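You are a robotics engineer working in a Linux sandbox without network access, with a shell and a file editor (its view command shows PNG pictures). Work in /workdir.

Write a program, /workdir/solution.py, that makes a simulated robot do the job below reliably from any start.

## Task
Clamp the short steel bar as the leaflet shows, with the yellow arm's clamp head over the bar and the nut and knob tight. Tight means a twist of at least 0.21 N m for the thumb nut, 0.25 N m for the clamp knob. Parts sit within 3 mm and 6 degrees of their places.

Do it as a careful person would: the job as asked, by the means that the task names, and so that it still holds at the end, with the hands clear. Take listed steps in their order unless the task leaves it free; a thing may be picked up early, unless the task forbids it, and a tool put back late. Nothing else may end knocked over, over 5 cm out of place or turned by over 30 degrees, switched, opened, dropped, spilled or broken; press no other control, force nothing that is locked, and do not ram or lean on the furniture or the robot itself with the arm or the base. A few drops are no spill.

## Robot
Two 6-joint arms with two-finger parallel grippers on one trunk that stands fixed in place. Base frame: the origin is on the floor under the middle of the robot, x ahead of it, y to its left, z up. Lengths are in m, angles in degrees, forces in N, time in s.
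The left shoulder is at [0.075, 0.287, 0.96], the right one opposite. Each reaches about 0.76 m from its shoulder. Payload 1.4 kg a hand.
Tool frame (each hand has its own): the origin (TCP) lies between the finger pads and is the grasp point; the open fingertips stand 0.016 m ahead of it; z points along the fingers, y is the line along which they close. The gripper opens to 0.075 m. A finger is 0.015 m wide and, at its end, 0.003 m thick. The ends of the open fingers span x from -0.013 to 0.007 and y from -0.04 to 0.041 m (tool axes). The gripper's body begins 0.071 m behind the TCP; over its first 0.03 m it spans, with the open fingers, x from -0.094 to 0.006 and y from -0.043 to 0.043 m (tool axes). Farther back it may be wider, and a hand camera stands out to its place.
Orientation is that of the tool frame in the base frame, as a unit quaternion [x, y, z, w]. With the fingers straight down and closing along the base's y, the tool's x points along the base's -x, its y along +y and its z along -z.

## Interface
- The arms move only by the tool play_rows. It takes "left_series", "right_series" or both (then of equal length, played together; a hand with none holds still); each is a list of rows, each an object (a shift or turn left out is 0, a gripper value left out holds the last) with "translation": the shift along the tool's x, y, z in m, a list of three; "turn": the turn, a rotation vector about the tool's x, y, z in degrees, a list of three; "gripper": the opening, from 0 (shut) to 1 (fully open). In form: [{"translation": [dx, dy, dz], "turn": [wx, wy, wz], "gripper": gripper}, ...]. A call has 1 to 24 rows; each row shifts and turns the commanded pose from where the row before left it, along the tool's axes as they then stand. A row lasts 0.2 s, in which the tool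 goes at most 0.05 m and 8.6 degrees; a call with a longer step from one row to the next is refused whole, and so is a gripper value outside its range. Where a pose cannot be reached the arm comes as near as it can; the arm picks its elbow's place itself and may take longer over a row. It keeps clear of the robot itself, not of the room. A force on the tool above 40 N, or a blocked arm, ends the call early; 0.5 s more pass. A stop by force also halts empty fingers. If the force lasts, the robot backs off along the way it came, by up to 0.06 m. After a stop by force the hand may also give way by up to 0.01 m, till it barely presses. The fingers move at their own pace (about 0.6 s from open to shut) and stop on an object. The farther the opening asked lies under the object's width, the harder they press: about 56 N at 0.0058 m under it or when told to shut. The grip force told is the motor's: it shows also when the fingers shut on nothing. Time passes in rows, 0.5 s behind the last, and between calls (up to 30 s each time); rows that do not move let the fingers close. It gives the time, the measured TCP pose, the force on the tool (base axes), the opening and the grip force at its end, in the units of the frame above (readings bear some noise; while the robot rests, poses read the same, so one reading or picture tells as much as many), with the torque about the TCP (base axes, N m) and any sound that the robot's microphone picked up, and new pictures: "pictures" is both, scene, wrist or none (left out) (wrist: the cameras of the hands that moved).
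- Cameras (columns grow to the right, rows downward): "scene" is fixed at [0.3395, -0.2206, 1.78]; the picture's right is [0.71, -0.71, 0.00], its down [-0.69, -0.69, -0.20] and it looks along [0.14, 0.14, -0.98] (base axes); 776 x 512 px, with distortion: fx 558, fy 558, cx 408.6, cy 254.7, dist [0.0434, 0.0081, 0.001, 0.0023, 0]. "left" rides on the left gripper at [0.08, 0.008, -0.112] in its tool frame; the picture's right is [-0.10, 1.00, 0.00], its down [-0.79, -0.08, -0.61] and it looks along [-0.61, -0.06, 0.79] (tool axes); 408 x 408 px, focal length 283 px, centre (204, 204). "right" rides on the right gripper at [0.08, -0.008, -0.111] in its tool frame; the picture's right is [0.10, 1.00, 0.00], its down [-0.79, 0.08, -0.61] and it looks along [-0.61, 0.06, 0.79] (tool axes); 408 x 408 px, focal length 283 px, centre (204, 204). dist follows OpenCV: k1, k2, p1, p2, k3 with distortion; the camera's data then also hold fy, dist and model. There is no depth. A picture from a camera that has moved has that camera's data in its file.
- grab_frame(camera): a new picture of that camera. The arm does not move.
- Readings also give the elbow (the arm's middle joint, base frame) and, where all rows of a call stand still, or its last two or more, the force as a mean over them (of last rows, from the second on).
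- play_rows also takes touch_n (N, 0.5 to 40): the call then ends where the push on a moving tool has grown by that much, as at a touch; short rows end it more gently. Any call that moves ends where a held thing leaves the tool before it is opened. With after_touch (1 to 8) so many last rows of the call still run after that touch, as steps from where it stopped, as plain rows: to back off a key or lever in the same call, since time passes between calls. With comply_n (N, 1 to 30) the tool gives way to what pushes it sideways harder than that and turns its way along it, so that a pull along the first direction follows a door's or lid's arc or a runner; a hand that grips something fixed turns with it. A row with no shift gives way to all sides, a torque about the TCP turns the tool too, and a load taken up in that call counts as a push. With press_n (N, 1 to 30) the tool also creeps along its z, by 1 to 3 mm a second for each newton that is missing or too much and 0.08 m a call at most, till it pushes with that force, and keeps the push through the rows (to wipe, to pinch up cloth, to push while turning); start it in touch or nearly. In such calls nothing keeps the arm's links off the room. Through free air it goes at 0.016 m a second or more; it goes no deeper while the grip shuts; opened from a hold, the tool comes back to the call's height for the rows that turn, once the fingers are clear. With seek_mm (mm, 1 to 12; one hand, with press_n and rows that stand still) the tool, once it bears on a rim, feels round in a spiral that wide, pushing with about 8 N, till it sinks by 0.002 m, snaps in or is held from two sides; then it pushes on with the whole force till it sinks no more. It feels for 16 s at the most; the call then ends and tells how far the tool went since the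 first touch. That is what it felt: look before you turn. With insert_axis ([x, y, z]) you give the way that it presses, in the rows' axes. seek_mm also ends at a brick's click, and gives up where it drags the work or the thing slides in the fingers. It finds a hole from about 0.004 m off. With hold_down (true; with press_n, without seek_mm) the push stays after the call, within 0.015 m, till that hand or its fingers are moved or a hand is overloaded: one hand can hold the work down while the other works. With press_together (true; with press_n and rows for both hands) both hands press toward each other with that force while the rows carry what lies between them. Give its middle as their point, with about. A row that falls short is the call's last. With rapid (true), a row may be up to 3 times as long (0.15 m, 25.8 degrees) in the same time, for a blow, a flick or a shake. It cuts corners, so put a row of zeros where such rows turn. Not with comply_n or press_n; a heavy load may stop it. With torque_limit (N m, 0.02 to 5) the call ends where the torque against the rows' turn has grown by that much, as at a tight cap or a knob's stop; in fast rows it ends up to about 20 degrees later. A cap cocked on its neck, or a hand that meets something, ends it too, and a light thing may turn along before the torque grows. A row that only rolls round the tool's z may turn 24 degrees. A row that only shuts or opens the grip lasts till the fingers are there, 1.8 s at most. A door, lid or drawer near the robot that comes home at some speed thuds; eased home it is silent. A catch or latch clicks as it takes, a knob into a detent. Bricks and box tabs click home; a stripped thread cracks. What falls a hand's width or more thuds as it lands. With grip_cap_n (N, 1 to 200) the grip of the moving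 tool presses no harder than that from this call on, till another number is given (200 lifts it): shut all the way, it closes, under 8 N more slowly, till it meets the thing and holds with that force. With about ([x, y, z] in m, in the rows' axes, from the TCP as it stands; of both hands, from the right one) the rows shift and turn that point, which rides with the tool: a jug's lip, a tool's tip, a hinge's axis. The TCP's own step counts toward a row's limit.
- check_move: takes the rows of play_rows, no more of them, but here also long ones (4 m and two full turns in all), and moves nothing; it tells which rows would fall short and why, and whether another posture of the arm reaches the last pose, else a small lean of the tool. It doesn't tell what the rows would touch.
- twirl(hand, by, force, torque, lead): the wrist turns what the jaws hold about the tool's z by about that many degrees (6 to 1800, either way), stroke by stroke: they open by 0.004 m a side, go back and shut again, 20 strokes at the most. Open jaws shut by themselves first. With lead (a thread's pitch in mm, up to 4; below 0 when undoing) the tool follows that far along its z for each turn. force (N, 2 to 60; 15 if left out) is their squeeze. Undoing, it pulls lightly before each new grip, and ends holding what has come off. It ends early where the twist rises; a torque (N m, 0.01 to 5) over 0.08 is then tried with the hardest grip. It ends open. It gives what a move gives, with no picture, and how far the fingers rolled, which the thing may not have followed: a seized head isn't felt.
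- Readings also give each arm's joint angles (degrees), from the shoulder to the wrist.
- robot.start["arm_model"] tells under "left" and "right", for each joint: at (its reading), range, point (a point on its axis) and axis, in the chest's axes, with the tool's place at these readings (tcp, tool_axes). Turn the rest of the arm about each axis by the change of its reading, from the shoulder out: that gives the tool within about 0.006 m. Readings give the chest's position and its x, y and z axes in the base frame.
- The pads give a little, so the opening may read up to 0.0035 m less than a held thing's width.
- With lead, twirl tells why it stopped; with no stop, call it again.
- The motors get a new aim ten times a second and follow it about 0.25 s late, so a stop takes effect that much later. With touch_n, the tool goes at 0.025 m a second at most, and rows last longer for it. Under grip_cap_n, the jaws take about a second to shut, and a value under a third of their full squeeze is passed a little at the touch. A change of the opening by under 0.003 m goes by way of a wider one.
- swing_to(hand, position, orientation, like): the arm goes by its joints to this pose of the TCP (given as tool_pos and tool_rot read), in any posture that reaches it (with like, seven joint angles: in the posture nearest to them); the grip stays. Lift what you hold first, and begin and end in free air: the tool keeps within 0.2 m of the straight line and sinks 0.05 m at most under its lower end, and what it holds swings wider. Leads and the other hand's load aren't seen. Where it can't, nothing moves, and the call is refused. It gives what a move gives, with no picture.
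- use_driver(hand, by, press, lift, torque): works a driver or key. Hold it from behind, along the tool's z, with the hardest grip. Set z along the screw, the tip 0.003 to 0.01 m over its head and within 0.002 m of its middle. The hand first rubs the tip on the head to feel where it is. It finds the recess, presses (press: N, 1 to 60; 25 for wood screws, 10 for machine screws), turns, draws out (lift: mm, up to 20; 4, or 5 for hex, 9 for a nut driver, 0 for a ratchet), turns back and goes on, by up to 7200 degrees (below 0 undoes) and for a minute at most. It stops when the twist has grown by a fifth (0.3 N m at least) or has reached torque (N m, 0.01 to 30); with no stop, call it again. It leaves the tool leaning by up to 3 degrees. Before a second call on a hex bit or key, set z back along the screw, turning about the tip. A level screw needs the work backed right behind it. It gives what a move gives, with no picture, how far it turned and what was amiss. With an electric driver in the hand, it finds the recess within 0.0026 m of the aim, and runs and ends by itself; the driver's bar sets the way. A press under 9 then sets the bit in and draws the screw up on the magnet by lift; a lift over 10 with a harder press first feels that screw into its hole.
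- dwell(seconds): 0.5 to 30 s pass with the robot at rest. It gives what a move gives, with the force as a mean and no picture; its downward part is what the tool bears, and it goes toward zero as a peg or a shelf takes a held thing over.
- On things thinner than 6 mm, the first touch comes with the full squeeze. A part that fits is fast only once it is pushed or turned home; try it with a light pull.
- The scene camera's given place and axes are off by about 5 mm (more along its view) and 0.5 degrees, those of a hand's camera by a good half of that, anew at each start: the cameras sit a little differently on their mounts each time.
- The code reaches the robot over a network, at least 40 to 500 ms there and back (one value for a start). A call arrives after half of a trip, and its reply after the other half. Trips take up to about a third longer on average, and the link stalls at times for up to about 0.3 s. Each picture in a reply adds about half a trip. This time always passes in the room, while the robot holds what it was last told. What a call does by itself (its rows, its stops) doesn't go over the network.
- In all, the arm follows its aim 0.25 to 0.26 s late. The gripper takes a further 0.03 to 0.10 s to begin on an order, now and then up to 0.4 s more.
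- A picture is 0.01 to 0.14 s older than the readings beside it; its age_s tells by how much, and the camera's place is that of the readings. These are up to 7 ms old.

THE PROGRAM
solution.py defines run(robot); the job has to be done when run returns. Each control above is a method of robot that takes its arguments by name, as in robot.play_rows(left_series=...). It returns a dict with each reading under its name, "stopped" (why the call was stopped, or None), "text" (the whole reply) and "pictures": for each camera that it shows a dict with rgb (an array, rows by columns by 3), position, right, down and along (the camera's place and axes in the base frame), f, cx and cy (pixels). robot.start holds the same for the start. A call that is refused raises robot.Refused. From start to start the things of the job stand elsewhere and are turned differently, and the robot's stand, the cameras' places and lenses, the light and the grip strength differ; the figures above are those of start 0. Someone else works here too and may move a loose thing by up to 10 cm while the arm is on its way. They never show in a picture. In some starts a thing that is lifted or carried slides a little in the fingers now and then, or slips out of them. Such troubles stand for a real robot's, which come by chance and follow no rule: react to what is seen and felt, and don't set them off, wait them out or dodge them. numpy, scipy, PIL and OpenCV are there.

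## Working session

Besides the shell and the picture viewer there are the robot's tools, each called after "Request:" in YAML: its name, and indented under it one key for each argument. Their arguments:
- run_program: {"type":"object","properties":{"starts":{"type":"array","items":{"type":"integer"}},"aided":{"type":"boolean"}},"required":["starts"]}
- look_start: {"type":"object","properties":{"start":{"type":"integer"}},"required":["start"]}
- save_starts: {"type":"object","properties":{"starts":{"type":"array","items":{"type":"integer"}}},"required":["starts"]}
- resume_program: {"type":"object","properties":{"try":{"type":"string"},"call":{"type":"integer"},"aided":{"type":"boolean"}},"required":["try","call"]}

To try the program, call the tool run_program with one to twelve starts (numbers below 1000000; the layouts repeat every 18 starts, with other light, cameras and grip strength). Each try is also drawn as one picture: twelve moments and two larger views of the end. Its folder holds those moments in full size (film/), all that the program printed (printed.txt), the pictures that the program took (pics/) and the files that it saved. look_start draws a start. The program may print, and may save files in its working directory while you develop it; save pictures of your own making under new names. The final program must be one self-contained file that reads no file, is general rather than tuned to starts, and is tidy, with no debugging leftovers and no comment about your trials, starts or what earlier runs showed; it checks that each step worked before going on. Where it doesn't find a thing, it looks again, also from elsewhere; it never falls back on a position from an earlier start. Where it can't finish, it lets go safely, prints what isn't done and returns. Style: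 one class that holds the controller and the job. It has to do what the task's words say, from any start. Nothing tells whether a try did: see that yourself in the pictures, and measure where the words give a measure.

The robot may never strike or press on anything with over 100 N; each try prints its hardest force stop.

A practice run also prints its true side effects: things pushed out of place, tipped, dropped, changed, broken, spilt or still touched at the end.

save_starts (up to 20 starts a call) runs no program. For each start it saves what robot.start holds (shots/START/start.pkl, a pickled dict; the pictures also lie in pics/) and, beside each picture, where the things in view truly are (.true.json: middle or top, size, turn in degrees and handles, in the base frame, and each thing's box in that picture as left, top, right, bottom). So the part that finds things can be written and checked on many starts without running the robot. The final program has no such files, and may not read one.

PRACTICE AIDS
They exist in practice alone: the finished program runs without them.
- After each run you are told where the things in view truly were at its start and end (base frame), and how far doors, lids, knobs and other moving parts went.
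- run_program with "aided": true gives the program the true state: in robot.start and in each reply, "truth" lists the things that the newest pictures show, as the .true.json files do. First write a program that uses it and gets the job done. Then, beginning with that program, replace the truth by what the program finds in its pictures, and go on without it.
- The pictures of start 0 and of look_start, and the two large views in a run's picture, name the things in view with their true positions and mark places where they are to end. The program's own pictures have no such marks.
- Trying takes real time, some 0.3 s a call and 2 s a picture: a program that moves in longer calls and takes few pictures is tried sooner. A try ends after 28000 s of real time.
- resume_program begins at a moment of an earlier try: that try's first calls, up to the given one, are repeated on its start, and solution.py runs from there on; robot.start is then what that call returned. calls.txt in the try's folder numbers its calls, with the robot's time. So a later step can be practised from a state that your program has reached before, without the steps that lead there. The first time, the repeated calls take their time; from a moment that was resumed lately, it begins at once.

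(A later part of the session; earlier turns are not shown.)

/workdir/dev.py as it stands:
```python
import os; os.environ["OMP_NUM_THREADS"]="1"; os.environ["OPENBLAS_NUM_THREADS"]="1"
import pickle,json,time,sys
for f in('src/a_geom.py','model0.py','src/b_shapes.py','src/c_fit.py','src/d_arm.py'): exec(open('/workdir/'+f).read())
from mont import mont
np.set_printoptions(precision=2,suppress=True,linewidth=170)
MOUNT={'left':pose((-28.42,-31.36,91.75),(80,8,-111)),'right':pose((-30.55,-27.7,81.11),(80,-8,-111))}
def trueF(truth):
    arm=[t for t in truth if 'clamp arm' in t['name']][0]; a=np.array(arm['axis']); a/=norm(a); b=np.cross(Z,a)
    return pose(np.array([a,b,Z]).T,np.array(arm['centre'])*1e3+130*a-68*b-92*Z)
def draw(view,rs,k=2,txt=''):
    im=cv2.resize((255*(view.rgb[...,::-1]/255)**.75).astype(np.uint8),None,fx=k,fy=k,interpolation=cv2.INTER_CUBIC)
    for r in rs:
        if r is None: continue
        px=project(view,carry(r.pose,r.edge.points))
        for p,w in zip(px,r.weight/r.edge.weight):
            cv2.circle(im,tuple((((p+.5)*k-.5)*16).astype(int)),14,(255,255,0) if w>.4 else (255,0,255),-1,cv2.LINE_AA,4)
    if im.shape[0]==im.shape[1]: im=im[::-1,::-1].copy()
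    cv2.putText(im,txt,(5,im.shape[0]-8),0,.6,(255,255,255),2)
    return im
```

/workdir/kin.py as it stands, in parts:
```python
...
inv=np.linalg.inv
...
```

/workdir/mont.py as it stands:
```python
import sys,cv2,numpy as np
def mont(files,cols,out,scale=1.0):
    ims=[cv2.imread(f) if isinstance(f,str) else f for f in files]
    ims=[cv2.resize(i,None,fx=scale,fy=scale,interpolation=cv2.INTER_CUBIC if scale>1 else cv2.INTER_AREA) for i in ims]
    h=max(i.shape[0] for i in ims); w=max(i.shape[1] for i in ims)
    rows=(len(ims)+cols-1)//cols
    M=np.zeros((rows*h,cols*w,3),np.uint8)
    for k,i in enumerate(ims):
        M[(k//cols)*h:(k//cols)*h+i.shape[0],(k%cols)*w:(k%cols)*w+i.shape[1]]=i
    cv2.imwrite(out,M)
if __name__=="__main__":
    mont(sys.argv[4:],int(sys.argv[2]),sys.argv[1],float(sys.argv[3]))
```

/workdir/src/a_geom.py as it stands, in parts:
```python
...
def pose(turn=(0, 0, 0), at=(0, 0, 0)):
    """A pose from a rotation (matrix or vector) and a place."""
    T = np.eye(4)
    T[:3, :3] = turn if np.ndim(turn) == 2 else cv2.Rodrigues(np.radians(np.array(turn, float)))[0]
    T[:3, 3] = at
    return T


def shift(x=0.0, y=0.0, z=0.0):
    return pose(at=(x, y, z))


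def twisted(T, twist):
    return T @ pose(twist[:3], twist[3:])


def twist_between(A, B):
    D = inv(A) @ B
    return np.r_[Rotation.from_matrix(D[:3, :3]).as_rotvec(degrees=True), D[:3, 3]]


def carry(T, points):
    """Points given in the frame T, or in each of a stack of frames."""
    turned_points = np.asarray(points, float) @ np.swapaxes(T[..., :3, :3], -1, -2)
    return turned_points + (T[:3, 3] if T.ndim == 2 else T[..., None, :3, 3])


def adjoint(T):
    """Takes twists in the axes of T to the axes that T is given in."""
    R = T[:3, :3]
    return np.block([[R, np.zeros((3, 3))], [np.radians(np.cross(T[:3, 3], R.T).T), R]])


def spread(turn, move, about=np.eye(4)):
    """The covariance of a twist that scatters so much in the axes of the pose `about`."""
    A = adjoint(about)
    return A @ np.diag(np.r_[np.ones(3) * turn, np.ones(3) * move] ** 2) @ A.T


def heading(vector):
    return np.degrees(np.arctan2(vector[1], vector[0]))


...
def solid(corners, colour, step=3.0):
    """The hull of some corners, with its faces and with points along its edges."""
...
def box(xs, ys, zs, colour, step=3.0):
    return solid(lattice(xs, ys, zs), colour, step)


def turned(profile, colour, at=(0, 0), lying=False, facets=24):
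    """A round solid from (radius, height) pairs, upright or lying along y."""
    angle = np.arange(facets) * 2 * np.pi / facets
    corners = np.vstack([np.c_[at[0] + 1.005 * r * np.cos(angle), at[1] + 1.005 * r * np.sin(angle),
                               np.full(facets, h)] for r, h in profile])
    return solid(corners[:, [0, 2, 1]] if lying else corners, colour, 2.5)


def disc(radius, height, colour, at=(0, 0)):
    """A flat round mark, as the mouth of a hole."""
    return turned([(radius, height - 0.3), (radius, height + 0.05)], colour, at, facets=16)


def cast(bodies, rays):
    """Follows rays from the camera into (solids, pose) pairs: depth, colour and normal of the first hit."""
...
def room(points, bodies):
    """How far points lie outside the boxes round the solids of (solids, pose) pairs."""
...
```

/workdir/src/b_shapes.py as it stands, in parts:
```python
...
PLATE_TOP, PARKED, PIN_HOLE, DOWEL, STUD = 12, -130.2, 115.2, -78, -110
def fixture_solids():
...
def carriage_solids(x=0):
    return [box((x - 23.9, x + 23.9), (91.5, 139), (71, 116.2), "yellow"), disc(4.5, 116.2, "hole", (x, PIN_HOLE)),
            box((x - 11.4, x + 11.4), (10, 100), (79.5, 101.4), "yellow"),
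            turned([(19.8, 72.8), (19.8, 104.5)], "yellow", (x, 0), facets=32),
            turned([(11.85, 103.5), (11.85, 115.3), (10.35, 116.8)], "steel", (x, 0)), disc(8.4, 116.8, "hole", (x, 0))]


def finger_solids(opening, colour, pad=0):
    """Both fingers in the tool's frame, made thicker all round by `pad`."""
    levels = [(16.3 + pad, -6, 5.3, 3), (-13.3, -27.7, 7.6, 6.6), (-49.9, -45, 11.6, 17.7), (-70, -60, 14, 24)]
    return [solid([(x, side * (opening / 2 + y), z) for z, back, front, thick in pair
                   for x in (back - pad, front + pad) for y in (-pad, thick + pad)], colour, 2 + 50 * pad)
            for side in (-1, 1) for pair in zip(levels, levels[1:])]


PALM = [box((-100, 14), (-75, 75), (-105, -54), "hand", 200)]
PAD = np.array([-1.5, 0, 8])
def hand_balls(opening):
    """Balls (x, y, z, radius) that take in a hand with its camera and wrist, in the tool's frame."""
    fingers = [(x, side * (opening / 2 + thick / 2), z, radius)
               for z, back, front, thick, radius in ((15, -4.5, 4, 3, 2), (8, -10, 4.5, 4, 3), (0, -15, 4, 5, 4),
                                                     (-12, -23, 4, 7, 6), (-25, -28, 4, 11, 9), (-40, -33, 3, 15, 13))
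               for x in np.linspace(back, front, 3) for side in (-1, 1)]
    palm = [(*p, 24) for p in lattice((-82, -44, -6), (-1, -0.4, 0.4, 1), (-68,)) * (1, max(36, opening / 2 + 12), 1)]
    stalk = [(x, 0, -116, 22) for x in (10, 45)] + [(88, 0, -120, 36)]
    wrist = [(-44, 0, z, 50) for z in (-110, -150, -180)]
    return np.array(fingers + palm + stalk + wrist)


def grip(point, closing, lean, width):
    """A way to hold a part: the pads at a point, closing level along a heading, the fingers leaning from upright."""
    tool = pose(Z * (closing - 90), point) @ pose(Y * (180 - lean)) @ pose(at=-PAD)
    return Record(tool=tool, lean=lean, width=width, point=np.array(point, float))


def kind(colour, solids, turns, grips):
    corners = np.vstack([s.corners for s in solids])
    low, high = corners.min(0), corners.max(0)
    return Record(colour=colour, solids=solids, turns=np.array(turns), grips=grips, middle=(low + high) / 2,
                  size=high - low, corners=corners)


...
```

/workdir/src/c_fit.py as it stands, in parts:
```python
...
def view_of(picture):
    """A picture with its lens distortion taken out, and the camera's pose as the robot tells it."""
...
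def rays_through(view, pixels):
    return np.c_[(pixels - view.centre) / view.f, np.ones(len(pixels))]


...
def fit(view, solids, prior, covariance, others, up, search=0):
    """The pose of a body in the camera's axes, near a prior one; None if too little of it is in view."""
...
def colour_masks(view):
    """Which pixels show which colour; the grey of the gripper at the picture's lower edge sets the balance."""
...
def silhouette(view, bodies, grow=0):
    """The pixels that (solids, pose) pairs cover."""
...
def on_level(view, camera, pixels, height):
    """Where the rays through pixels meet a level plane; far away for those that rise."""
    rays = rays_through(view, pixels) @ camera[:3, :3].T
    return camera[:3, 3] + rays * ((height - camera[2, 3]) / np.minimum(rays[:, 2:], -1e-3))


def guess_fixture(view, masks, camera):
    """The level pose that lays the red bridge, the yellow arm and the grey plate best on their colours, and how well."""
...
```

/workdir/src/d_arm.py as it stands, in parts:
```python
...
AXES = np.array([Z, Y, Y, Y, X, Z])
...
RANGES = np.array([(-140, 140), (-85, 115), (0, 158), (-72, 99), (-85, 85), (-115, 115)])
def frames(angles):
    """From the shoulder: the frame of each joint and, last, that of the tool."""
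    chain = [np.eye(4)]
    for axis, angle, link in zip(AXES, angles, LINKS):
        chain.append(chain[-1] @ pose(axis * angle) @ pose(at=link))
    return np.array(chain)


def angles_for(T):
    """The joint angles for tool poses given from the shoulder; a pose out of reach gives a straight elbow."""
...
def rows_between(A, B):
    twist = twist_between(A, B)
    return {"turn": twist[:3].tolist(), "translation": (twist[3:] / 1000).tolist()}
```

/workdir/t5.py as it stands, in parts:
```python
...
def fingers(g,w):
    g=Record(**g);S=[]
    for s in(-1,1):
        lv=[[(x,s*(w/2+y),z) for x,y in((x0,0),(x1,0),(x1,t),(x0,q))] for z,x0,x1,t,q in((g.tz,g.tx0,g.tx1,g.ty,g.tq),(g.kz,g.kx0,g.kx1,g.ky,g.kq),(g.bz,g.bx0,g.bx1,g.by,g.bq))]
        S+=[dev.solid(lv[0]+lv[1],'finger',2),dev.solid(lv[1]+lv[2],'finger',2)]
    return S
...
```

View /workdir/v/a.png

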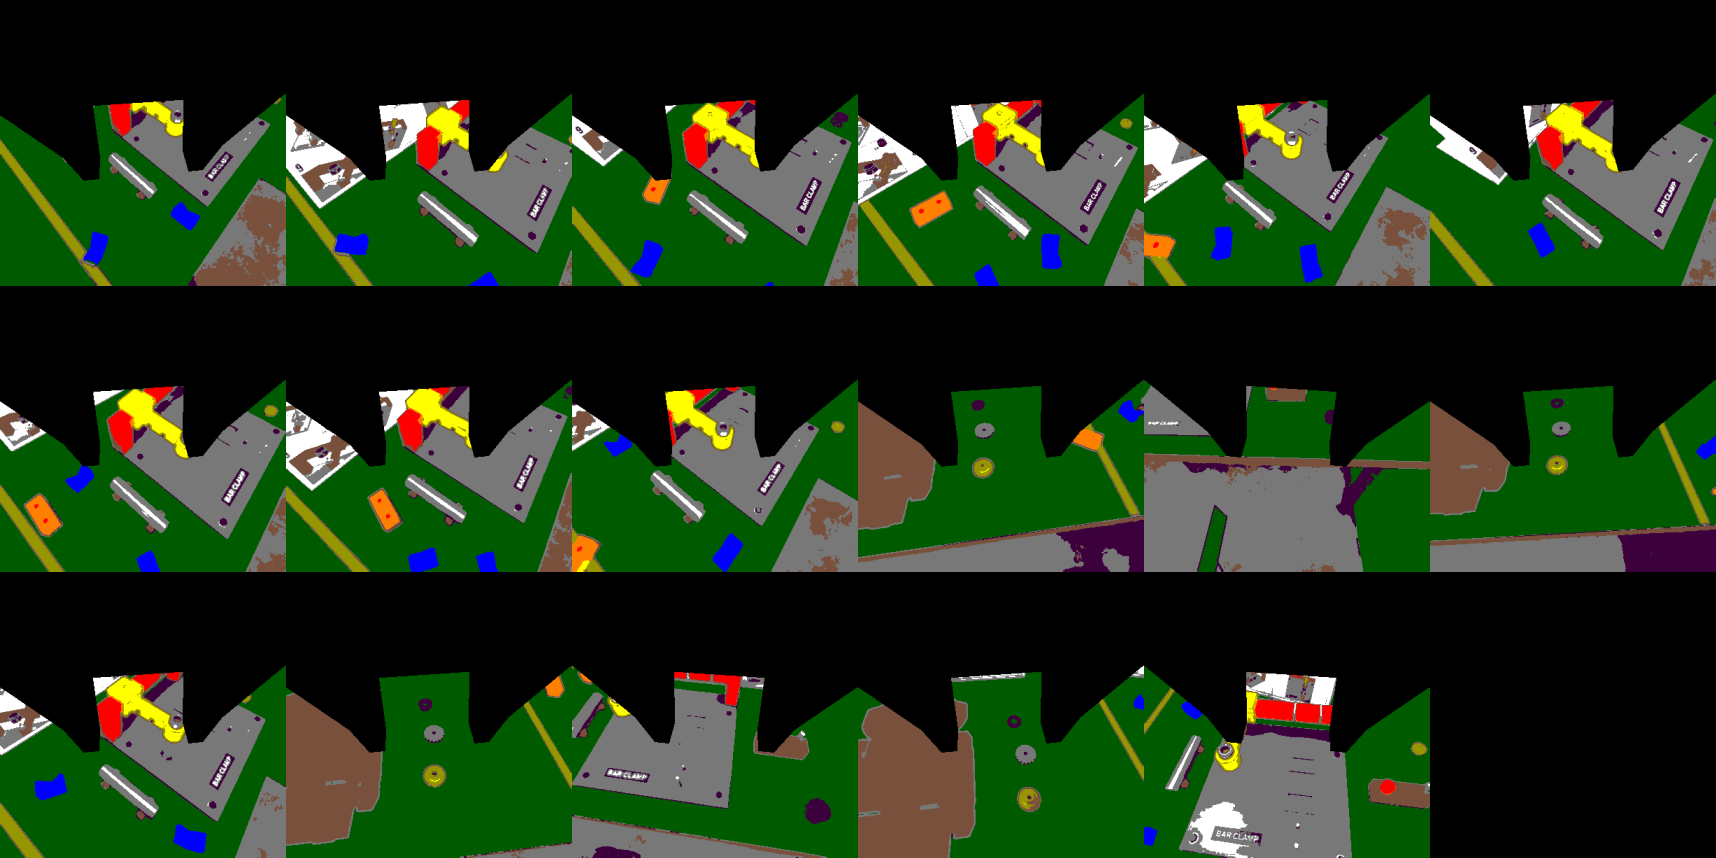

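```bash
cd /workdir && python - <<'E'
s=open('src/b_shapes.py').read()
s=s.replace("(-105, -54)","(-105, -63)").replace("for z in (-110, -150, -180)]","for z in (-110, -150, -190, -235)]")
i=s.index("def kind(")
s=s[:i]+'''def kind(colour, solids, turns, rests, styles):
    """A kind of part: the turns that leave it looking the same, the ways it can lie, and the ways to hold it."""
    corners = np.vstack([s.corners for s in solids])
    low, high = corners.min(0), corners.max(0)
    rests = [shift(z=-carry(pose(turn), corners)[:, 2].min()) @ pose(turn) for turn in [0 * Z] + rests]
    grips = [grip(point, closing, lean, width) for point, closing, width in styles for lean in range(-40, 70, 10)]
    return Record(colour=colour, solids=solids, turns=np.array(turns), rests=rests, grips=grips,
                  middle=(low + high) / 2, size=high - low, corners=corners, round=len(turns) == 36)


def part_kinds():
    halves, rounds = [pose(), pose(Z * 180)], [pose(Z * a) for a in range(0, 360, 10)]
    rolls = [shift(z=12.5) @ pose(Y * a) @ shift(z=-12.5) @ half for a in range(0, 360, 15) for half in halves]
    vee = [solid([(side * x, y, z) for y in (-12.5, 12.5)
                  for x, z in ((0, 0), (22.5, 0), (22.5, 29.6), (17.3, 29.6), (0, 12.2))], "blue", 2) for side in (-1, 1)]
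    stop = [box((-14, 14), (-32, 32), (0, 26), "orange", 2)] + [disc(4.9, 26, "hole", (0, y)) for y in (-16, 16)]
    nut = [turned([(14, 0), (14, 15)], "brass"), disc(4.4, 15, "hole")]
    bar = [turned([(12.5, -60), (12.5, 60)], "steel", (0, 12.5), lying=True)]
    pin = [turned([(10.8, 30), (10.8, 48), (8.8, 50)], "cherry"), turned([(3, 0), (4, 1.5), (4, 31)], "steel", facets=16)]
    ram = [turned([(6, 0), (7, 1), (7, 71), (6, 72)], "steel", facets=16)]
    knob = [turned([(20, 0), (20, 20)], "dark", facets=32), turned([(18.8, 19), (18.8, 27.3)], "dark", facets=32)]
    return {"vee block": kind("blue", vee, halves, [X * 90, Y * 90, X * 180],
                              [((0, 0, 18), 0, 45), ((14, 0, 13), 90, 25), ((-14, 0, 13), 90, 25)]),
            "end stop": kind("orange", stop, halves, [Y * 90, X * 90], [((0, 0, 15), 0, 28)]),
            "thumb nut": kind("brass", nut, rounds, [X * 90], [((0, 0, 11.5), 0, 28)]),
            "steel bar": kind("steel", bar, rolls, [], [((0, 0, 12.5), 0, 25)]),
            "index pin": kind("cherry", pin, rounds, [X * 90, X * 180], [((0, 0, 43), 0, 22)]),
            "ram": kind("steel", ram, rounds, [X * 90], [((0, 0, 66), 0, 14)]),
            "clamp knob": kind("dark", knob, rounds, [X * 90], [((0, 0, 14), 0, 40)]),
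            "holder": kind("wood", [box((-50, 50), (-16, 16), (0, 32), "wood")], halves, [], [])}
'''
open('src/b_shapes.py','w').write(s)
E
cat > src/e_job.py <<'E'
# ---------------------------------------------------------------- the controller and the job

BENCH_HEIGHT = 740
HOVER = 45
# What an arm's readings may be off by: joint zeros, sag, backlash, its base, its camera's mount, and the rest.
ARM_DOUBT = [[1.6] * 6, [0, 0.25, 0.25, 0.25, 0.15, 0], [0.06] + [0.04] * 5, [0.4] * 3 + [3] * 3,
             [0.25] * 3 + [2, 2, 3.2], [0.15] * 3 + [0.7] * 3]
FRICTION = np.array([0.4, 1.1, 1.1, 0.5, 0.3, 0.5])
EXACT = spread(0.02, 0.05)


class Trouble(Exception):
    """A step that did not work out."""


class BarClamp:
    def __init__(self, robot):
        self.robot = robot
        self.fixture = shift(z=BENCH_HEIGHT)
        self.errors = np.zeros((13, 6))
        self.doubt = np.diag(np.ravel([[0.1, 0.1, 10, 60, 60, 15]] + 2 * ARM_DOUBT) ** 2 + 1e-8)
        self.hands = [self.new_hand("left", 1, 1), self.new_hand("right", -1, 7)]
        self.take(robot.start)
        self.frame = []
        self.carriage = None
        kinds = part_kinds()
        self.parts = [Record(name=name, kind=kinds[name], pose=None, seated=False) for name in ["vee block", *kinds]]

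    def new_hand(self, name, side, row):
        start = self.robot.start
        points = 1000 * (np.array(start["arm_model"][name]["point"]) + start["chest position"])
        shoulder, tool = shift(*points[0, :2], points[1, 2]), self.told_tool(start, name)
        angles = angles_for(inv(shoulder) @ tool)
        return Record(name=name, side=side, row=row, shoulder=shoulder, angles=angles, aim=angles, lash=np.zeros(6),
                      mount=inv(tool) @ view_of(start["pictures"][name]).told, view=None, held=None, parked=False)

    def part(self, name):
        return next(p for p in self.parts if p.name == name)

    # ------------------------------------------------------------ where the hands truly are

    @staticmethod
    def told_tool(reply, name):
        return pose(Rotation.from_quat(reply[name + "_tool_rot"]).as_matrix(), 1000 * np.array(reply[name + "_tool_pos"]))

    def take(self, reply):
        """Takes in a reply; what was learnt of an arm's passing error fades as the arm moves."""
        self.reply = reply
        for hand in self.hands:
            picture = reply["pictures"].get(hand.name)
            hand.view = picture and view_of(picture)
            tool = hand.view.told @ inv(hand.mount) if picture else self.told_tool(reply, hand.name)
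            angles = angles_for(inv(hand.shoulder) @ tool)
            moved, hand.angles = angles - hand.angles, angles
            hand.lash = np.clip(hand.lash + moved / 0.15, -1, 1)
            hand.opening = 1000 * reply[hand.name + "_width"]
            keep, passing = np.exp(-norm(moved) / 30 - 0.03 * (norm(moved) > 0.2)), 6 * (hand.row + 5) + np.arange(6)
            self.errors[hand.row + 5] *= keep
            self.doubt[passing] *= keep
            self.doubt[:, passing] *= keep
            self.doubt[passing, passing] += (1 - keep ** 2) * np.square(ARM_DOUBT[5])
        return reply

    def shoulder(self, hand):
        return inv(twisted(self.fixture, self.errors[0])) @ twisted(hand.shoulder, self.errors[hand.row + 3])

    def misreading(self, hand, angles):
        zeros, sag, lash = self.errors[hand.row:hand.row + 3]
        chain = frames(angles)
        lever = [np.cross(joint[:3, :3] @ axis, chain[-1, :3, 3] - joint[:3, 3])[2] for joint, axis in zip(chain, AXES)]
        return zeros + sag * lever / 500 + (lash + BACKLASH) * hand.lash

    def tool(self, hand, angles=None):
        """The true pose of a hand's tool in the fixture's frame."""
        angles = hand.angles if angles is None else angles
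        return twisted(self.shoulder(hand) @ frames(angles + self.misreading(hand, angles))[-1], self.errors[hand.row + 5])

    def mount(self, hand):
        return twisted(hand.mount, self.errors[hand.row + 4])

    def camera(self, hand):
        return self.tool(hand) @ self.mount(hand)

    def angles(self, hand, tool):
        """The readings at which the tool truly has this pose."""
        true = angles_for(inv(self.shoulder(hand)) @ twisted(tool, -self.errors[hand.row + 5]))
        return np.clip(true - self.misreading(hand, true), *RANGES.T)

    def sensitivity(self, hand, where):
        """How a body's pose, as the hand's camera sees it, changes with each of the errors."""
        seen, H = inv(self.camera(hand)) @ where, np.zeros((6, self.errors.size))
        for i in np.r_[0:6, 6 * hand.row:6 * hand.row + 36]:
            self.errors.flat[i] += 0.01
            H[:, i] = twist_between(seen, inv(self.camera(hand)) @ where) / 0.01
            self.errors.flat[i] -= 0.01
        return H

    def learn(self, hand, found, where, leeway=EXACT):
        """A Kalman step from a fitted body that is known to stand at `where`, give or take `leeway`."""
        before = self.errors.copy()
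        for _ in range(2):
            H = self.sensitivity(hand, where)
            gain = self.doubt @ H.T @ found.info @ inv(np.eye(6) + (H @ self.doubt @ H.T + leeway) @ found.info)
            miss = twist_between(inv(self.camera(hand)) @ where, found.pose) + H @ (self.errors - before).ravel()
            self.errors = before + (gain @ miss).reshape(before.shape)
        self.doubt = self.doubt - gain @ H @ self.doubt
        self.doubt = (self.doubt + self.doubt.T) / 2

    # ------------------------------------------------------------ seeing

    def bodies(self, but=None):
        """All that stands on the bench, as (solids, pose) pairs."""
        every = [(self.frame, np.eye(4))] + [(p.kind.solids, p.pose) for p in self.parts if p.pose is not None]
        every += [(CARRIAGE, self.carriage)] if self.carriage is not None else []
        return [(solids, T) for solids, T in every if but is None or solids is not but[0] or T is not but[1]]

    def own_bodies(self, hand, load=True):
        """The hand and its load, in its camera's axes."""
        own = [(finger_solids(hand.opening, "hand", 0.8) + PALM, inv(self.mount(hand)))]
        return own + ([(hand.held.part.kind.solids, hand.held.seen)] if hand.held and load else [])

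    def surroundings(self, hand, but=None, load=True):
        back = inv(self.camera(hand))
        return [(solids, back @ T) for solids, T in self.bodies(but)] + self.own_bodies(hand, load)

    def view(self, hand):
        if hand.view is None:
            self.take(self.robot.grab_frame(camera=hand.name))
        return hand.view

    def masks(self, hand):
        view = self.view(hand)
        if not hasattr(view, "masks"):
            hidden = silhouette(view, self.own_bodies(hand), 3)
            view.masks = {name: mask & ~hidden for name, mask in colour_masks(view).items()} | {"any": ~hidden}
        return view.masks

    def sight(self, hand, solids, where, leeway, search=0, instead=None):
        """Fits a body that stands near `where` to the hand's picture."""
        view, H, camera = self.view(hand), self.sensitivity(hand, where), self.camera(hand)
        others = self.surroundings(hand, instead or (solids, where))
        return fit(view, solids, inv(camera) @ where, H @ self.doubt @ H.T + leeway, others, camera[2, :3], search)

    def sight_fingers(self, hand):
        """Learns how the camera sits on its mount from where the fingers show."""
        rows = 6 * (hand.row + 4) + np.arange(6)
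        mount = self.mount(hand)
        H = -adjoint(mount) @ np.eye(self.errors.size)[rows]
        doubt = H @ self.doubt @ H.T + spread(0.2, 0.7)
        shield = [([box((-100, 14), (-90, 90), (-105, -52), "hand", 200)], inv(mount))]
        found = fit(self.view(hand), finger_solids(hand.opening, "finger"), inv(mount), doubt, shield,
                    self.camera(hand)[2, :3], 3)
        if found and found.share > 0.15:
            gain = self.doubt @ H.T @ found.info @ inv(np.eye(6) + doubt @ found.info)
            self.errors += (gain @ twist_between(inv(mount), found.pose)).reshape(-1, 6)
            self.doubt = self.doubt - gain @ H @ self.doubt

    def sight_fixture(self, hand):
        """Puts the hand's place right by the fixture, if enough of that is in view."""
        where = np.eye(4)
        for search in (0, 5):
            view, H, camera = self.view(hand), self.sensitivity(hand, where), self.camera(hand)
            found = fit(view, self.frame, inv(camera), H @ self.doubt @ H.T + spread(0.1, 0.5),
                        self.surroundings(hand)[1:], camera[2, :3], search)
            if found is None or found.edge.weight.sum() < 50:
                return False
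            if found.share > (0.33 if search else 0.45) and found.matched > 30:
                self.learn(hand, found, where)
                return True
        return False

    def find_fixture(self):
        solids = FIXTURE + carriage_solids(PARKED)
        for hand in self.hands:
            self.sight_fingers(hand)
        turns = [(hand, None) for hand in self.hands] + [(hand, swing * hand.side) for swing in (-30, 5, -55, 35)
                                                         for hand in self.hands]
        for hand, swing in turns:
            if swing is not None:
                self.travel(hand, self.tool(hand, np.array([swing, 5, 62, 93, 0, 0])), opening=75, least=280)
            view, camera = self.view(hand), self.camera(hand)
            score, guess = guess_fixture(view, self.masks(hand), camera)
            found = score > 12 and fit(view, solids, inv(camera) @ guess, spread(3, (10, 10, 14), shift(-60, 60, 70)),
                                       self.own_bodies(hand), camera[2, :3], 6)
            if found and found.share > 0.42 and found.matched > 120:
                where = camera @ found.pose
                self.fixture = self.fixture @ pose(Z * heading(where[:3, 0]), (*where[:2, 3], 0))
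                self.frame = solids
                return self.learn(hand, found, np.eye(4))
        raise Trouble("the fixture was not found")

    @staticmethod
    def leeway(part, where, turn, move):
        """How far a part that lies on a level face may be off."""
        rise = 4 if part.name == "steel bar" else 0.3
        spin = 0.01 if part.kind.round and abs(where[2, 2]) > 0.9 else turn
        return spread((0.3, 0.3, spin), (move, move, rise), pose(where[:3, :3].T, part.kind.middle))

    def levelled(self, hand, part, where, found):
        """The pose `where`, slid and turned on its level to where a fit has found the part."""
        seen, middle = self.camera(hand) @ found.pose, part.kind.middle
        result = pose(Z * heading((seen @ inv(where))[:3, 0])) @ where
        axes = 3 if part.name == "steel bar" else 2
        result[:axes, 3] += (carry(seen, middle) - carry(result, middle))[:axes]
        return result

    def coverage(self, hand, part, seen):
        """Which pixels a part should fill, and the share of them that show its colour."""
        view, masks = self.view(hand), self.masks(hand)
        rows, columns = np.nonzero(silhouette(view, [(part.kind.solids[:1 if part.name == "index pin" else 9], seen)]))
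        pick = slice(None, None, 1 + len(rows) // 300)
        rays = rays_through(view, np.c_[columns, rows][pick])
        clear = cast([(part.kind.solids, seen)], rays)[0] < cast(self.surroundings(hand, (part.kind.solids, part.pose)), rays)[0]
        clear &= masks["any"][rows, columns][pick]
        return Record(rows=rows, columns=columns, clear=clear.mean() if len(rows) else 0,
                      share=masks[part.kind.colour][rows, columns][pick][clear].mean() if clear.any() else 0)

    def try_pose(self, hand, part, where, turn, move, search):
        """Fits a part near a pose; gives the fit if both its edges and its colour agree."""
        found = self.sight(hand, part.kind.solids, where, self.leeway(part, where, turn, move), search,
                           (part.kind.solids, part.pose))
        if found is None or found.share < 0.3 or found.matched < 5:
            return None
        found.cover, found.where = self.coverage(hand, part, found.pose), self.levelled(hand, part, where, found)
        return found if found.cover.share > 0.6 and found.cover.clear > 0.25 else None

    def accept(self, hand, part, found):
        self.learn(hand, found, found.where, self.leeway(part, found.where, 20, 20))
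        part.pose = self.levelled(hand, part, found.where, found)

    def track(self, hand, part, move=4):
        """Looks whether a part is still where it was, and puts its place right."""
        found = self.try_pose(hand, part, part.pose, 4, move, 3)
        if found:
            self.accept(hand, part, found)
        return bool(found)

    @staticmethod
    def floor(point):
        return PLATE_TOP if -190 < point[0] < 90 and abs(point[1]) < 135 else 0

    def spot(self, hand, part):
        """Searches the hand's picture for a part, by patches of its colour."""
        view, masks, camera, kind = self.view(hand), self.masks(hand), self.camera(hand), part.kind
        holder = self.part("holder").pose
        if part.name in ("index pin", "ram") and holder is not None:
            for x in (-30, 30):
                seat = holder @ shift(x, 0, 2 if part.name == "index pin" else 0)
                taken = any(p.pose is not None and norm(p.pose[:2, 3] - seat[:2, 3]) < 10 for p in self.parts)
                found = not taken and self.try_pose(hand, part, seat, 0, 1.5, 0)
                if found:
                    return self.accept(hand, part, found)
        known = self.surroundings(hand)
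        mask = masks[kind.colour] & ~silhouette(view, [([s for s in solids if s.colour != "plate"], T) for solids, T in known], 2)
        if kind.colour == "steel":
            mask &= masks["bright"] | ~silhouette(view, known[:1], 4)
        mask = cv2.morphologyEx(mask.astype(np.uint8), cv2.MORPH_OPEN, np.ones((3, 3)))
        _, labels, stats, centres = cv2.connectedComponentsWithStats(mask)
        sides, best = np.sort(kind.size), None
        for label in 1 + np.argsort(-stats[1:, 4])[:12]:
            point = on_level(view, camera, centres[label:label + 1], sides[0] / 2)[0]
            point = on_level(view, camera, centres[label:label + 1], sides[0] / 2 + self.floor(point))[0]
            area = stats[label, 4] * (carry(inv(camera), point)[2] / view.f) ** 2
            if not (0.3 * sides[0] * sides[1] < area < 2.2 * sides[1] * sides[2] and abs(point[0] + 50) < 510
                    and -260 < point[1] < 300):
                continue
            for rest in kind.rests:
                for yaw in self.headings(kind, rest):
                    where = pose(Z * yaw) @ rest
                    where[:3, 3] += (*(point - carry(where, kind.middle))[:2], self.floor(point))
                    found = self.try_pose(hand, part, where, 12, 5, 0)
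                    if found:
                        filled = (labels[found.cover.rows, found.cover.columns] == label).sum() / stats[label, 4]
                        found.score = found.share + found.cover.share + filled - 0.15 * (rest is not kind.rests[0])
                        if filled > 0.7 and found.score > (best.score if best else 1.95):
                            best = found
                if best and best.score > 2.35:
                    return self.accept(hand, part, best)
        if best:
            self.accept(hand, part, best)

    @staticmethod
    def headings(kind, rest):
        upright = abs(rest[2, 2]) > 0.9
        return [0] if kind.round and upright else range(0, 180 if upright else 360, 20)

    def scan(self, hand):
        """Looks over the whole picture: the fixture, loose parts that have been moved, and those still missing."""
        self.sight_fixture(hand)
        for part in self.parts:
            if part.pose is not None and not part.seated:
                cover = self.coverage(hand, part, inv(self.camera(hand)) @ part.pose)
                if cover.clear > 0.6 and len(cover.rows) > 150 and cover.share < 0.35 and not self.track(hand, part, 8):
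                    part.pose = None
        held = [h.held.part for h in self.hands if h.held]
        for part in reversed(self.parts):
            if part.pose is None and not any(part is p for p in held):
                self.spot(hand, part)

    def look_at(self, point, distance, hands=None, skip=0):
        """Brings a camera to where it sees a point from above, clear of the fingers, and scans the picture."""
        ray = pose(Y * -18)[:3, 2]
        options = []
        for hand in hands or self.hands:
            swing = heading(point - self.shoulder(hand)[:3, 3])
            tools = np.array([pose(Z * (swing + turn), point) @ pose(Y * (180 - lean)) @ pose(at=-distance * ray - hand.mount[:3, 3])
                              for turn in range(-60, 61, 20) for lean in range(-20, 60, 10)])
            costs = self.costs(hand, tools, 75, margin=25) + 0.5 * hand.parked
            options += [(cost, hand, tool) for cost, tool in zip(costs, tools) if cost < np.inf]
        if options:
            _, hand, tool = sorted(options, key=lambda o: o[0])[min(skip, len(options) - 1)]
            self.travel(hand, tool, opening=75)
            self.scan(hand)
            return hand

    def search(self, parts, near=None):
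        """Looks round the bench, nearest places first, till the parts are found."""
        places = [np.array([x, y, 0]) for y in (0, -110, 120) for x in (-310, 200, -60)]
        if near is not None:
            places = [near] + sorted(places, key=lambda p: norm(p - near))
        for distance, skip in ((340, 0), (270, 6)):
            for place in places:
                if all(p.pose is not None for p in parts):
                    return
                self.look_at(place, distance, skip=skip)
        missing = [p.name for p in parts if p.pose is None]
        if missing:
            raise Trouble("not found: " + ", ".join(missing))

    # ------------------------------------------------------------ planning

    def obstacles(self, hand, but=None):
        robot = inv(twisted(self.fixture, self.errors[0]))
        other = next(h for h in self.hands if h is not hand)
        return self.bodies(but) + [(BENCH, np.eye(4)), (TRUNK, robot)] + [(HAND, self.tool(other))] * other.parked

    def gaps(self, hand, tools, opening, but=None, load=None):
        """For each tool pose, how much room the hand and its load have."""
        balls = hand_balls(opening)
        if load is not None:
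            balls = np.vstack([balls, np.c_[load, np.zeros(len(load))]])
        points = carry(tools, balls[:, :3])
        gaps = room(points, self.obstacles(hand, but)) - balls[:, 3]
        if but is not None:
            gaps = np.minimum(gaps, np.where(balls[:, 3] > 20, room(points, [but]) - balls[:, 3], 60))
        behind = (145 + 0.5 * points[..., 2] - points[..., 1]) * 0.9 - balls[:, 3]
        behind = np.where((points[..., 2] < 300) & (np.abs(points[..., 0] + 120) < 360), behind, 60)
        return gaps.min(1), behind.min(1)

    def costs(self, hand, tools, opening, but=None, rises=(0,), margin=0):
        """How awkward each tool pose is for a hand; infinite where it is out of reach or has no room."""
        costs = 4 * (1 + tools[:, 2, 2]) + 3 * tools[:, 2, 1] ** 2
        for rise in rises:
            angles = angles_for(inv(self.shoulder(hand)) @ shift(z=rise) @ tools) - self.errors[hand.row]
            slack = np.minimum(angles - RANGES[:, 0] - (0, 0, 14, 0, 0, 0), RANGES[:, 1] - angles)
            strain = (np.exp(-np.maximum(slack, 0) / (5, 5, 16, 4, 10, 10)) * (2, 2, 4, 1, 2, 1.5)).sum(1)
            costs += np.where(slack.min(1) > 0, (strain + 0.3 * (angles[:, 5] / 90) ** 2) / len(rises), np.inf)
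            able = np.flatnonzero(costs < np.inf)
            if len(able):
                gaps, behind = self.gaps(hand, shift(z=rise) @ tools[able], opening, but)
                costs[able] += np.where(gaps > margin - 1, np.exp(-(gaps - margin) / 4) * 0.5, np.inf)
                costs[able] += np.maximum(15 + margin - behind, 0) / 10
        return costs

    def grasps(self, hand, part, where, slack, rises=(0, HOVER)):
        """For each way of holding a part that lies at `where`: the least cost, and the part's turn that has it."""
        kind, costs = part.kind, np.zeros((len(part.kind.grips), len(part.kind.turns)))
        for width in {g.width for g in kind.grips}:
            index = [i for i, g in enumerate(kind.grips) if g.width == width]
            tools = (where @ kind.turns)[None] @ np.array([kind.grips[i].tool for i in index])[:, None]
            costs[index] = self.costs(hand, tools.reshape(-1, 4, 4), width + slack, (kind.solids, where), rises).reshape(len(index), -1)
        return costs.min(1), costs.argmin(1)

    def plan(self, part, goal):
        """The next move of a part: straight to its goal, or to a place from where it can be taken there."""
        rest, part.pose = part.pose, None
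        try:
            here = [self.grasps(hand, part, rest, 22) for hand in self.hands]
            there = [self.grasps(hand, part, goal, 10) for hand in self.hands]
            ends = [(goal, there, 0)]
            if min((a[0] + 1.5 * b[0]).min() for a, b in zip(here, there)) > 1.5 * min(b[0].min() for b in there) + 5:
                for x, y in STAGING:
                    for yaw in [0] if part.kind.round else range(0, 180, 30):
                        where = pose(Z * yaw, (x, y, self.floor((x, y))))
                        if part.name != "index pin" and room(carry(where, part.kind.corners) + 30 * Z * 0, self.bodies()[1:]).min() > 25:
                            between = [self.grasps(hand, part, where, 22) for hand in self.hands]
                            ends.append((where, between, 3 + min((a[0] + 1.5 * b[0]).min() for a, b in zip(between, there))))
        finally:
            part.pose = rest
        moves = []
        for where, ending, later in ends:
            for hand, start, end in zip(self.hands, here, ending):
                costs = start[0] + end[0] * (1.5 if where is goal else 0.5) + later
                i = costs.argmin()
                moves.append(Record(cost=costs[i], hand=hand, grip=part.kind.grips[i], turn=part.kind.turns[start[1][i]],
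                                    target=where @ part.kind.turns[end[1][i]], direct=where is goal))
        move = min(moves, key=lambda m: m.cost)
        if move.cost == np.inf:
            raise Trouble(f"no hand can take the {part.name} to its place")
        return move

    # ------------------------------------------------------------ moving

    def play(self, hand, path, opening=None, picture=False, **options):
        """Sends the arm's aim through a list of joint angles, one to a row."""
        poses = [frames(angles)[-1] for angles in [hand.aim, *path]]
        rows = [rows_between(A, B) for A, B in zip(poses, poses[1:])] + [{}] * picture
        if opening is not None:
            rows[0]["gripper"] = float(np.clip(opening / 75, 0, 1))
        hand.aim, hand.parked = path[-1], False
        for i in range(0, len(rows), 24):
            self.take(self.robot.play_rows(**{hand.name + "_series": rows[i:i + 24]}, **options,
                                           pictures="wrist" if picture and i + 24 >= len(rows) else "none"))
            if self.reply["stopped"]:
                self.anchor(hand)
                return False
        return True

    def anchor(self, hand):
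        """Sets the arm's aim to where the arm is, after a call that has left the aim unknown."""
        T = hand.shoulder @ frames(hand.angles)[-1]
        hand.aim = hand.angles
        self.take(self.robot.swing_to(hand=hand.name, position=(T[:3, 3] / 1000).tolist(),
                                      orientation=Rotation.from_matrix(T[:3, :3]).as_quat().tolist()))

    def glide(self, hand, stops, pace, **options):
        """Moves through joint angles at so many mm a row at the most, easing in and out."""
        path = [hand.aim]
        for stop in stops:
            path += list(np.linspace(path[-1], stop, 2 + int(np.abs(stop - path[-1]).max() / 3))[1:])
        poses = [frames(angles)[-1] for angles in path]
        steps = np.array([twist_between(A, B) for A, B in zip(poses, poses[1:])])
        way = np.r_[0, np.cumsum(np.maximum(norm(steps[:, 3:], axis=1) / pace, norm(steps[:, :3], axis=1) / 7.5) + 1e-9)]
        count = int(way[-1] + 2) if way[-1] > 1 else 1
        speeds = np.minimum(1, np.minimum(np.arange(count) + 1, count - np.arange(count)) / 2)
        marks = np.cumsum(speeds) / speeds.sum() * way[-1]
        return self.play(hand, list(np.array([np.interp(marks, way, joint) for joint in np.array(path).T]).T), **options)

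    def line(self, hand, start, end):
        """Joint angles along a straight way of the tool."""
        twist = twist_between(start, end)
        count = 1 + int(max(norm(twist[3:]) / 20, norm(twist[:3]) / 5))
        return [self.angles(hand, twisted(start, twist * (i + 1) / count)) for i in range(count)]

    def slide(self, hand, tool, pace=12, **options):
        return self.glide(hand, self.line(hand, self.tool(hand), tool), pace, **options)

    def travel(self, hand, tool, opening=None, least=0):
        """Takes a hand up, over all that is in the way, and down to a pose; the other hand makes way first."""
        for other in self.hands:
            if other is not hand and not other.parked and not hand.parked == "parking":
                self.park(other)
        start, width = self.tool(hand), max(hand.opening, opening or 0)
        load = carry(self.mount(hand) @ hand.held.seen, hand.held.part.kind.corners) if hand.held else None
        ways = []
        for height in range(least, 381, 20):
            first, second = (shift(z=max(0, height - T[2, 3])) @ T for T in (start, tool))
            up, down = self.line(hand, start, first), self.line(hand, tool, second)
            across = np.linspace(up[-1], down[-1], 2 + int(np.abs(up[-1] - down[-1]).max() / 3))
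            gap = min(g.min() for g in self.gaps(hand, np.array([self.tool(hand, a) for a in across]), width, load=load))
            ways.append((min(gap, 22), -height, up + down[::-1] + [self.angles(hand, tool)]))
            if gap >= 22:
                break
        return self.glide(hand, max(ways, key=lambda w: w[:2])[2], 30 if hand.held else 42, opening=opening, picture=True)

    def park(self, hand):
        hand.parked = "parking"
        self.travel(hand, self.tool(hand, np.array([25 * hand.side, -5, 85, 93, 0, 0])), least=0 if self.frame else 280)
        hand.parked = True

    def settle(self, hand, tool, level=0.7, upright=1.5, tries=8, **options):
        """Coaxes the sticky joints to a pose with a faint tremor, to within so many mm on the level and upright."""
        push = np.zeros(6)
        for attempt in range(tries + 1):
            now = self.tool(hand)
            off = now[:3, 3] - tool[:3, 3]
            if norm(off[:2]) < level and abs(off[2]) < upright and norm(twist_between(now, tool)[:3]) < 1.2:
                return True
            if attempt < tries:
                miss = self.angles(hand, tool) - hand.angles
                lead = hand.angles + miss + np.clip(0.4 * miss, -FRICTION, FRICTION) + push
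                push = np.clip(push + 0.35 * miss * (attempt > 0), -1.5 * FRICTION, 1.5 * FRICTION)
                if not self.play(hand, [lead + 0.3 * FRICTION, lead - 0.2 * FRICTION, lead], **options):
                    break
        return False

    def jaws(self, hand, opening, **options):
        self.take(self.robot.play_rows(**{hand.name + "_series": [{"gripper": float(np.clip(opening / 75, 0, 1))}]},
                                       pictures="none", **options))

    # ------------------------------------------------------------ picking

    def sight_load(self, hand):
        """Finds how the held part lies in the fingers; False if it is no longer there."""
        held, view = hand.held, self.view(hand)
        if abs(hand.opening - held.width + 1.5) > 4:
            return False
        for scale, search in ((1, 0), (4, 5)):
            leeway = spread((1, 4 * scale, 1), (2 * scale, 0.6, 2 * scale), inv(self.mount(hand) @ held.seen) @ pose(at=PAD))
            found = fit(view, held.part.kind.solids, held.seen, leeway, self.surroundings(hand, load=False),
                        self.camera(hand)[2, :3], search)
            if found and found.share > (0.25 if search else 0.42):
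                held.seen = found.pose
                break
        return True

    def pick(self, part, move):
        """Takes a part up as planned; False if it is not where it was, or does not stay in the fingers."""
        hand, opening = move.hand, move.grip.width + 22
        planned = part.pose @ move.turn @ move.grip.tool
        self.travel(hand, shift(z=HOVER) @ planned, opening)
        self.scan(hand)
        for height in (HOVER, 14, 0):
            if height < HOVER:
                self.slide(hand, shift(z=height + 3) @ tool)
                self.settle(hand, shift(z=height) @ tool, 2.5 if height else 1.2, 3 if height else 1.5)
                self.sight_fixture(hand)
            if part.pose is None or not self.track(hand, part, 6 if height == HOVER else 2):
                part.pose = None
            tool = None if part.pose is None else part.pose @ move.turn @ move.grip.tool
            if tool is None or norm(tool[:3, 3] - planned[:3, 3]) > 20 or norm(twist_between(tool, planned)[:3]) > 15:
                self.slide(hand, shift(z=HOVER - height) @ self.tool(hand))
                return False
        self.settle(hand, tool, 1.5, 1.5, tries=4)
        grasp = inv(self.tool(hand)) @ part.pose
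        self.jaws(hand, 0)
        grasp[1, 3] -= carry(grasp @ move.turn, move.grip.point)[1]
        hand.held = Record(part=part, width=move.grip.width, seen=inv(self.mount(hand)) @ grasp @ move.turn)
        part.pose = None
        self.slide(hand, shift(z=HOVER) @ self.tool(hand), picture=True)
        return self.sight_load(hand)
E
python - <<'E'
s=open('/workdir/src/b_shapes.py').read()
s=s.replace('''PALM = [''','''FIXTURE, CARRIAGE = fixture_solids(), carriage_solids()
BENCH = [box((-2000, 2000), (-2000, 2000), (-100, 0), "", 2000)]
TRUNK = [box((-300, 125), (-600, 600), (0, 925), "", 2000), box((-300, 70), (-100, 100), (0, 1600), "", 2000)]
HAND = [box((-100, 115), (-70, 70), (-260, 20), "", 2000)]
STAGING = [(-75, -65), (-135, -75), (-245, -120), (-330, -50), (145, -85), (145, 75)]
PALM = [''')
open('/workdir/src/b_shapes.py','w').write(s)
s=open('/workdir/src/e_job.py').read()
s=s.replace("FRICTION = ","BACKLASH = np.array([-0.12, 0, 0, 0, 0, 0])\nFRICTION = ",1)
open('/workdir/src/e_job.py','w').write(s)
E
sed -i "s#'src/d_arm.py')#'src/d_arm.py','src/e_job.py')#" dev.py; sed -i 's/^exec(open(.t2.py.*/exec(open("t2.py").read().split("for run in(")[0].replace("from dev import *","from dev import *"))/' t3.py; python t3.py 2>&1 | grep "\['dirn'\]"
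```

```text
24 right 24 ['dirn'] loo chi 1.58 [0.15 0.14 0.07 0.5  0.38 0.46] [-0.14 -0.04 -0.04 -0.03 -0.08 -0.01]
24 left 15 ['dirn'] loo chi 1.67 [0.12 0.09 0.09 0.63 0.33 0.49] [-0.17 -0.01  0.04 -0.03 -0.08 -0.06]
t6 right 24 ['dirn'] loo chi 1.60 [0.15 0.11 0.09 0.42 0.49 0.57] [-0.13 -0.04 -0.03 -0.03 -0.05 -0.01]
t6 left 15 ['dirn'] loo chi 1.63 [0.11 0.16 0.05 0.75 0.25 0.57] [-0.16 -0.05  0.   -0.04 -0.09 -0.06]
```

```bash
cd /workdir; ls; wc -l src/*.py dev.py
```

```text
__pycache__
ba.py
base.py
cams.pkl
col.py
crop.py
dev.py
e.py
fing.pkl
g.py
kin.py
lay.py
model0.py
mont.py
obs.pkl
pics
rect.py
runs
shots
solution.py
src
start0
t.py
t2.py
t3.py
t4.py
t5.py
t6.py
t7.py
t8.py
v
  147 src/a_geom.py
  102 src/b_shapes.py
  250 src/c_fit.py
   41 src/d_arm.py
  532 src/e_job.py
   19 dev.py
 1091 total
```

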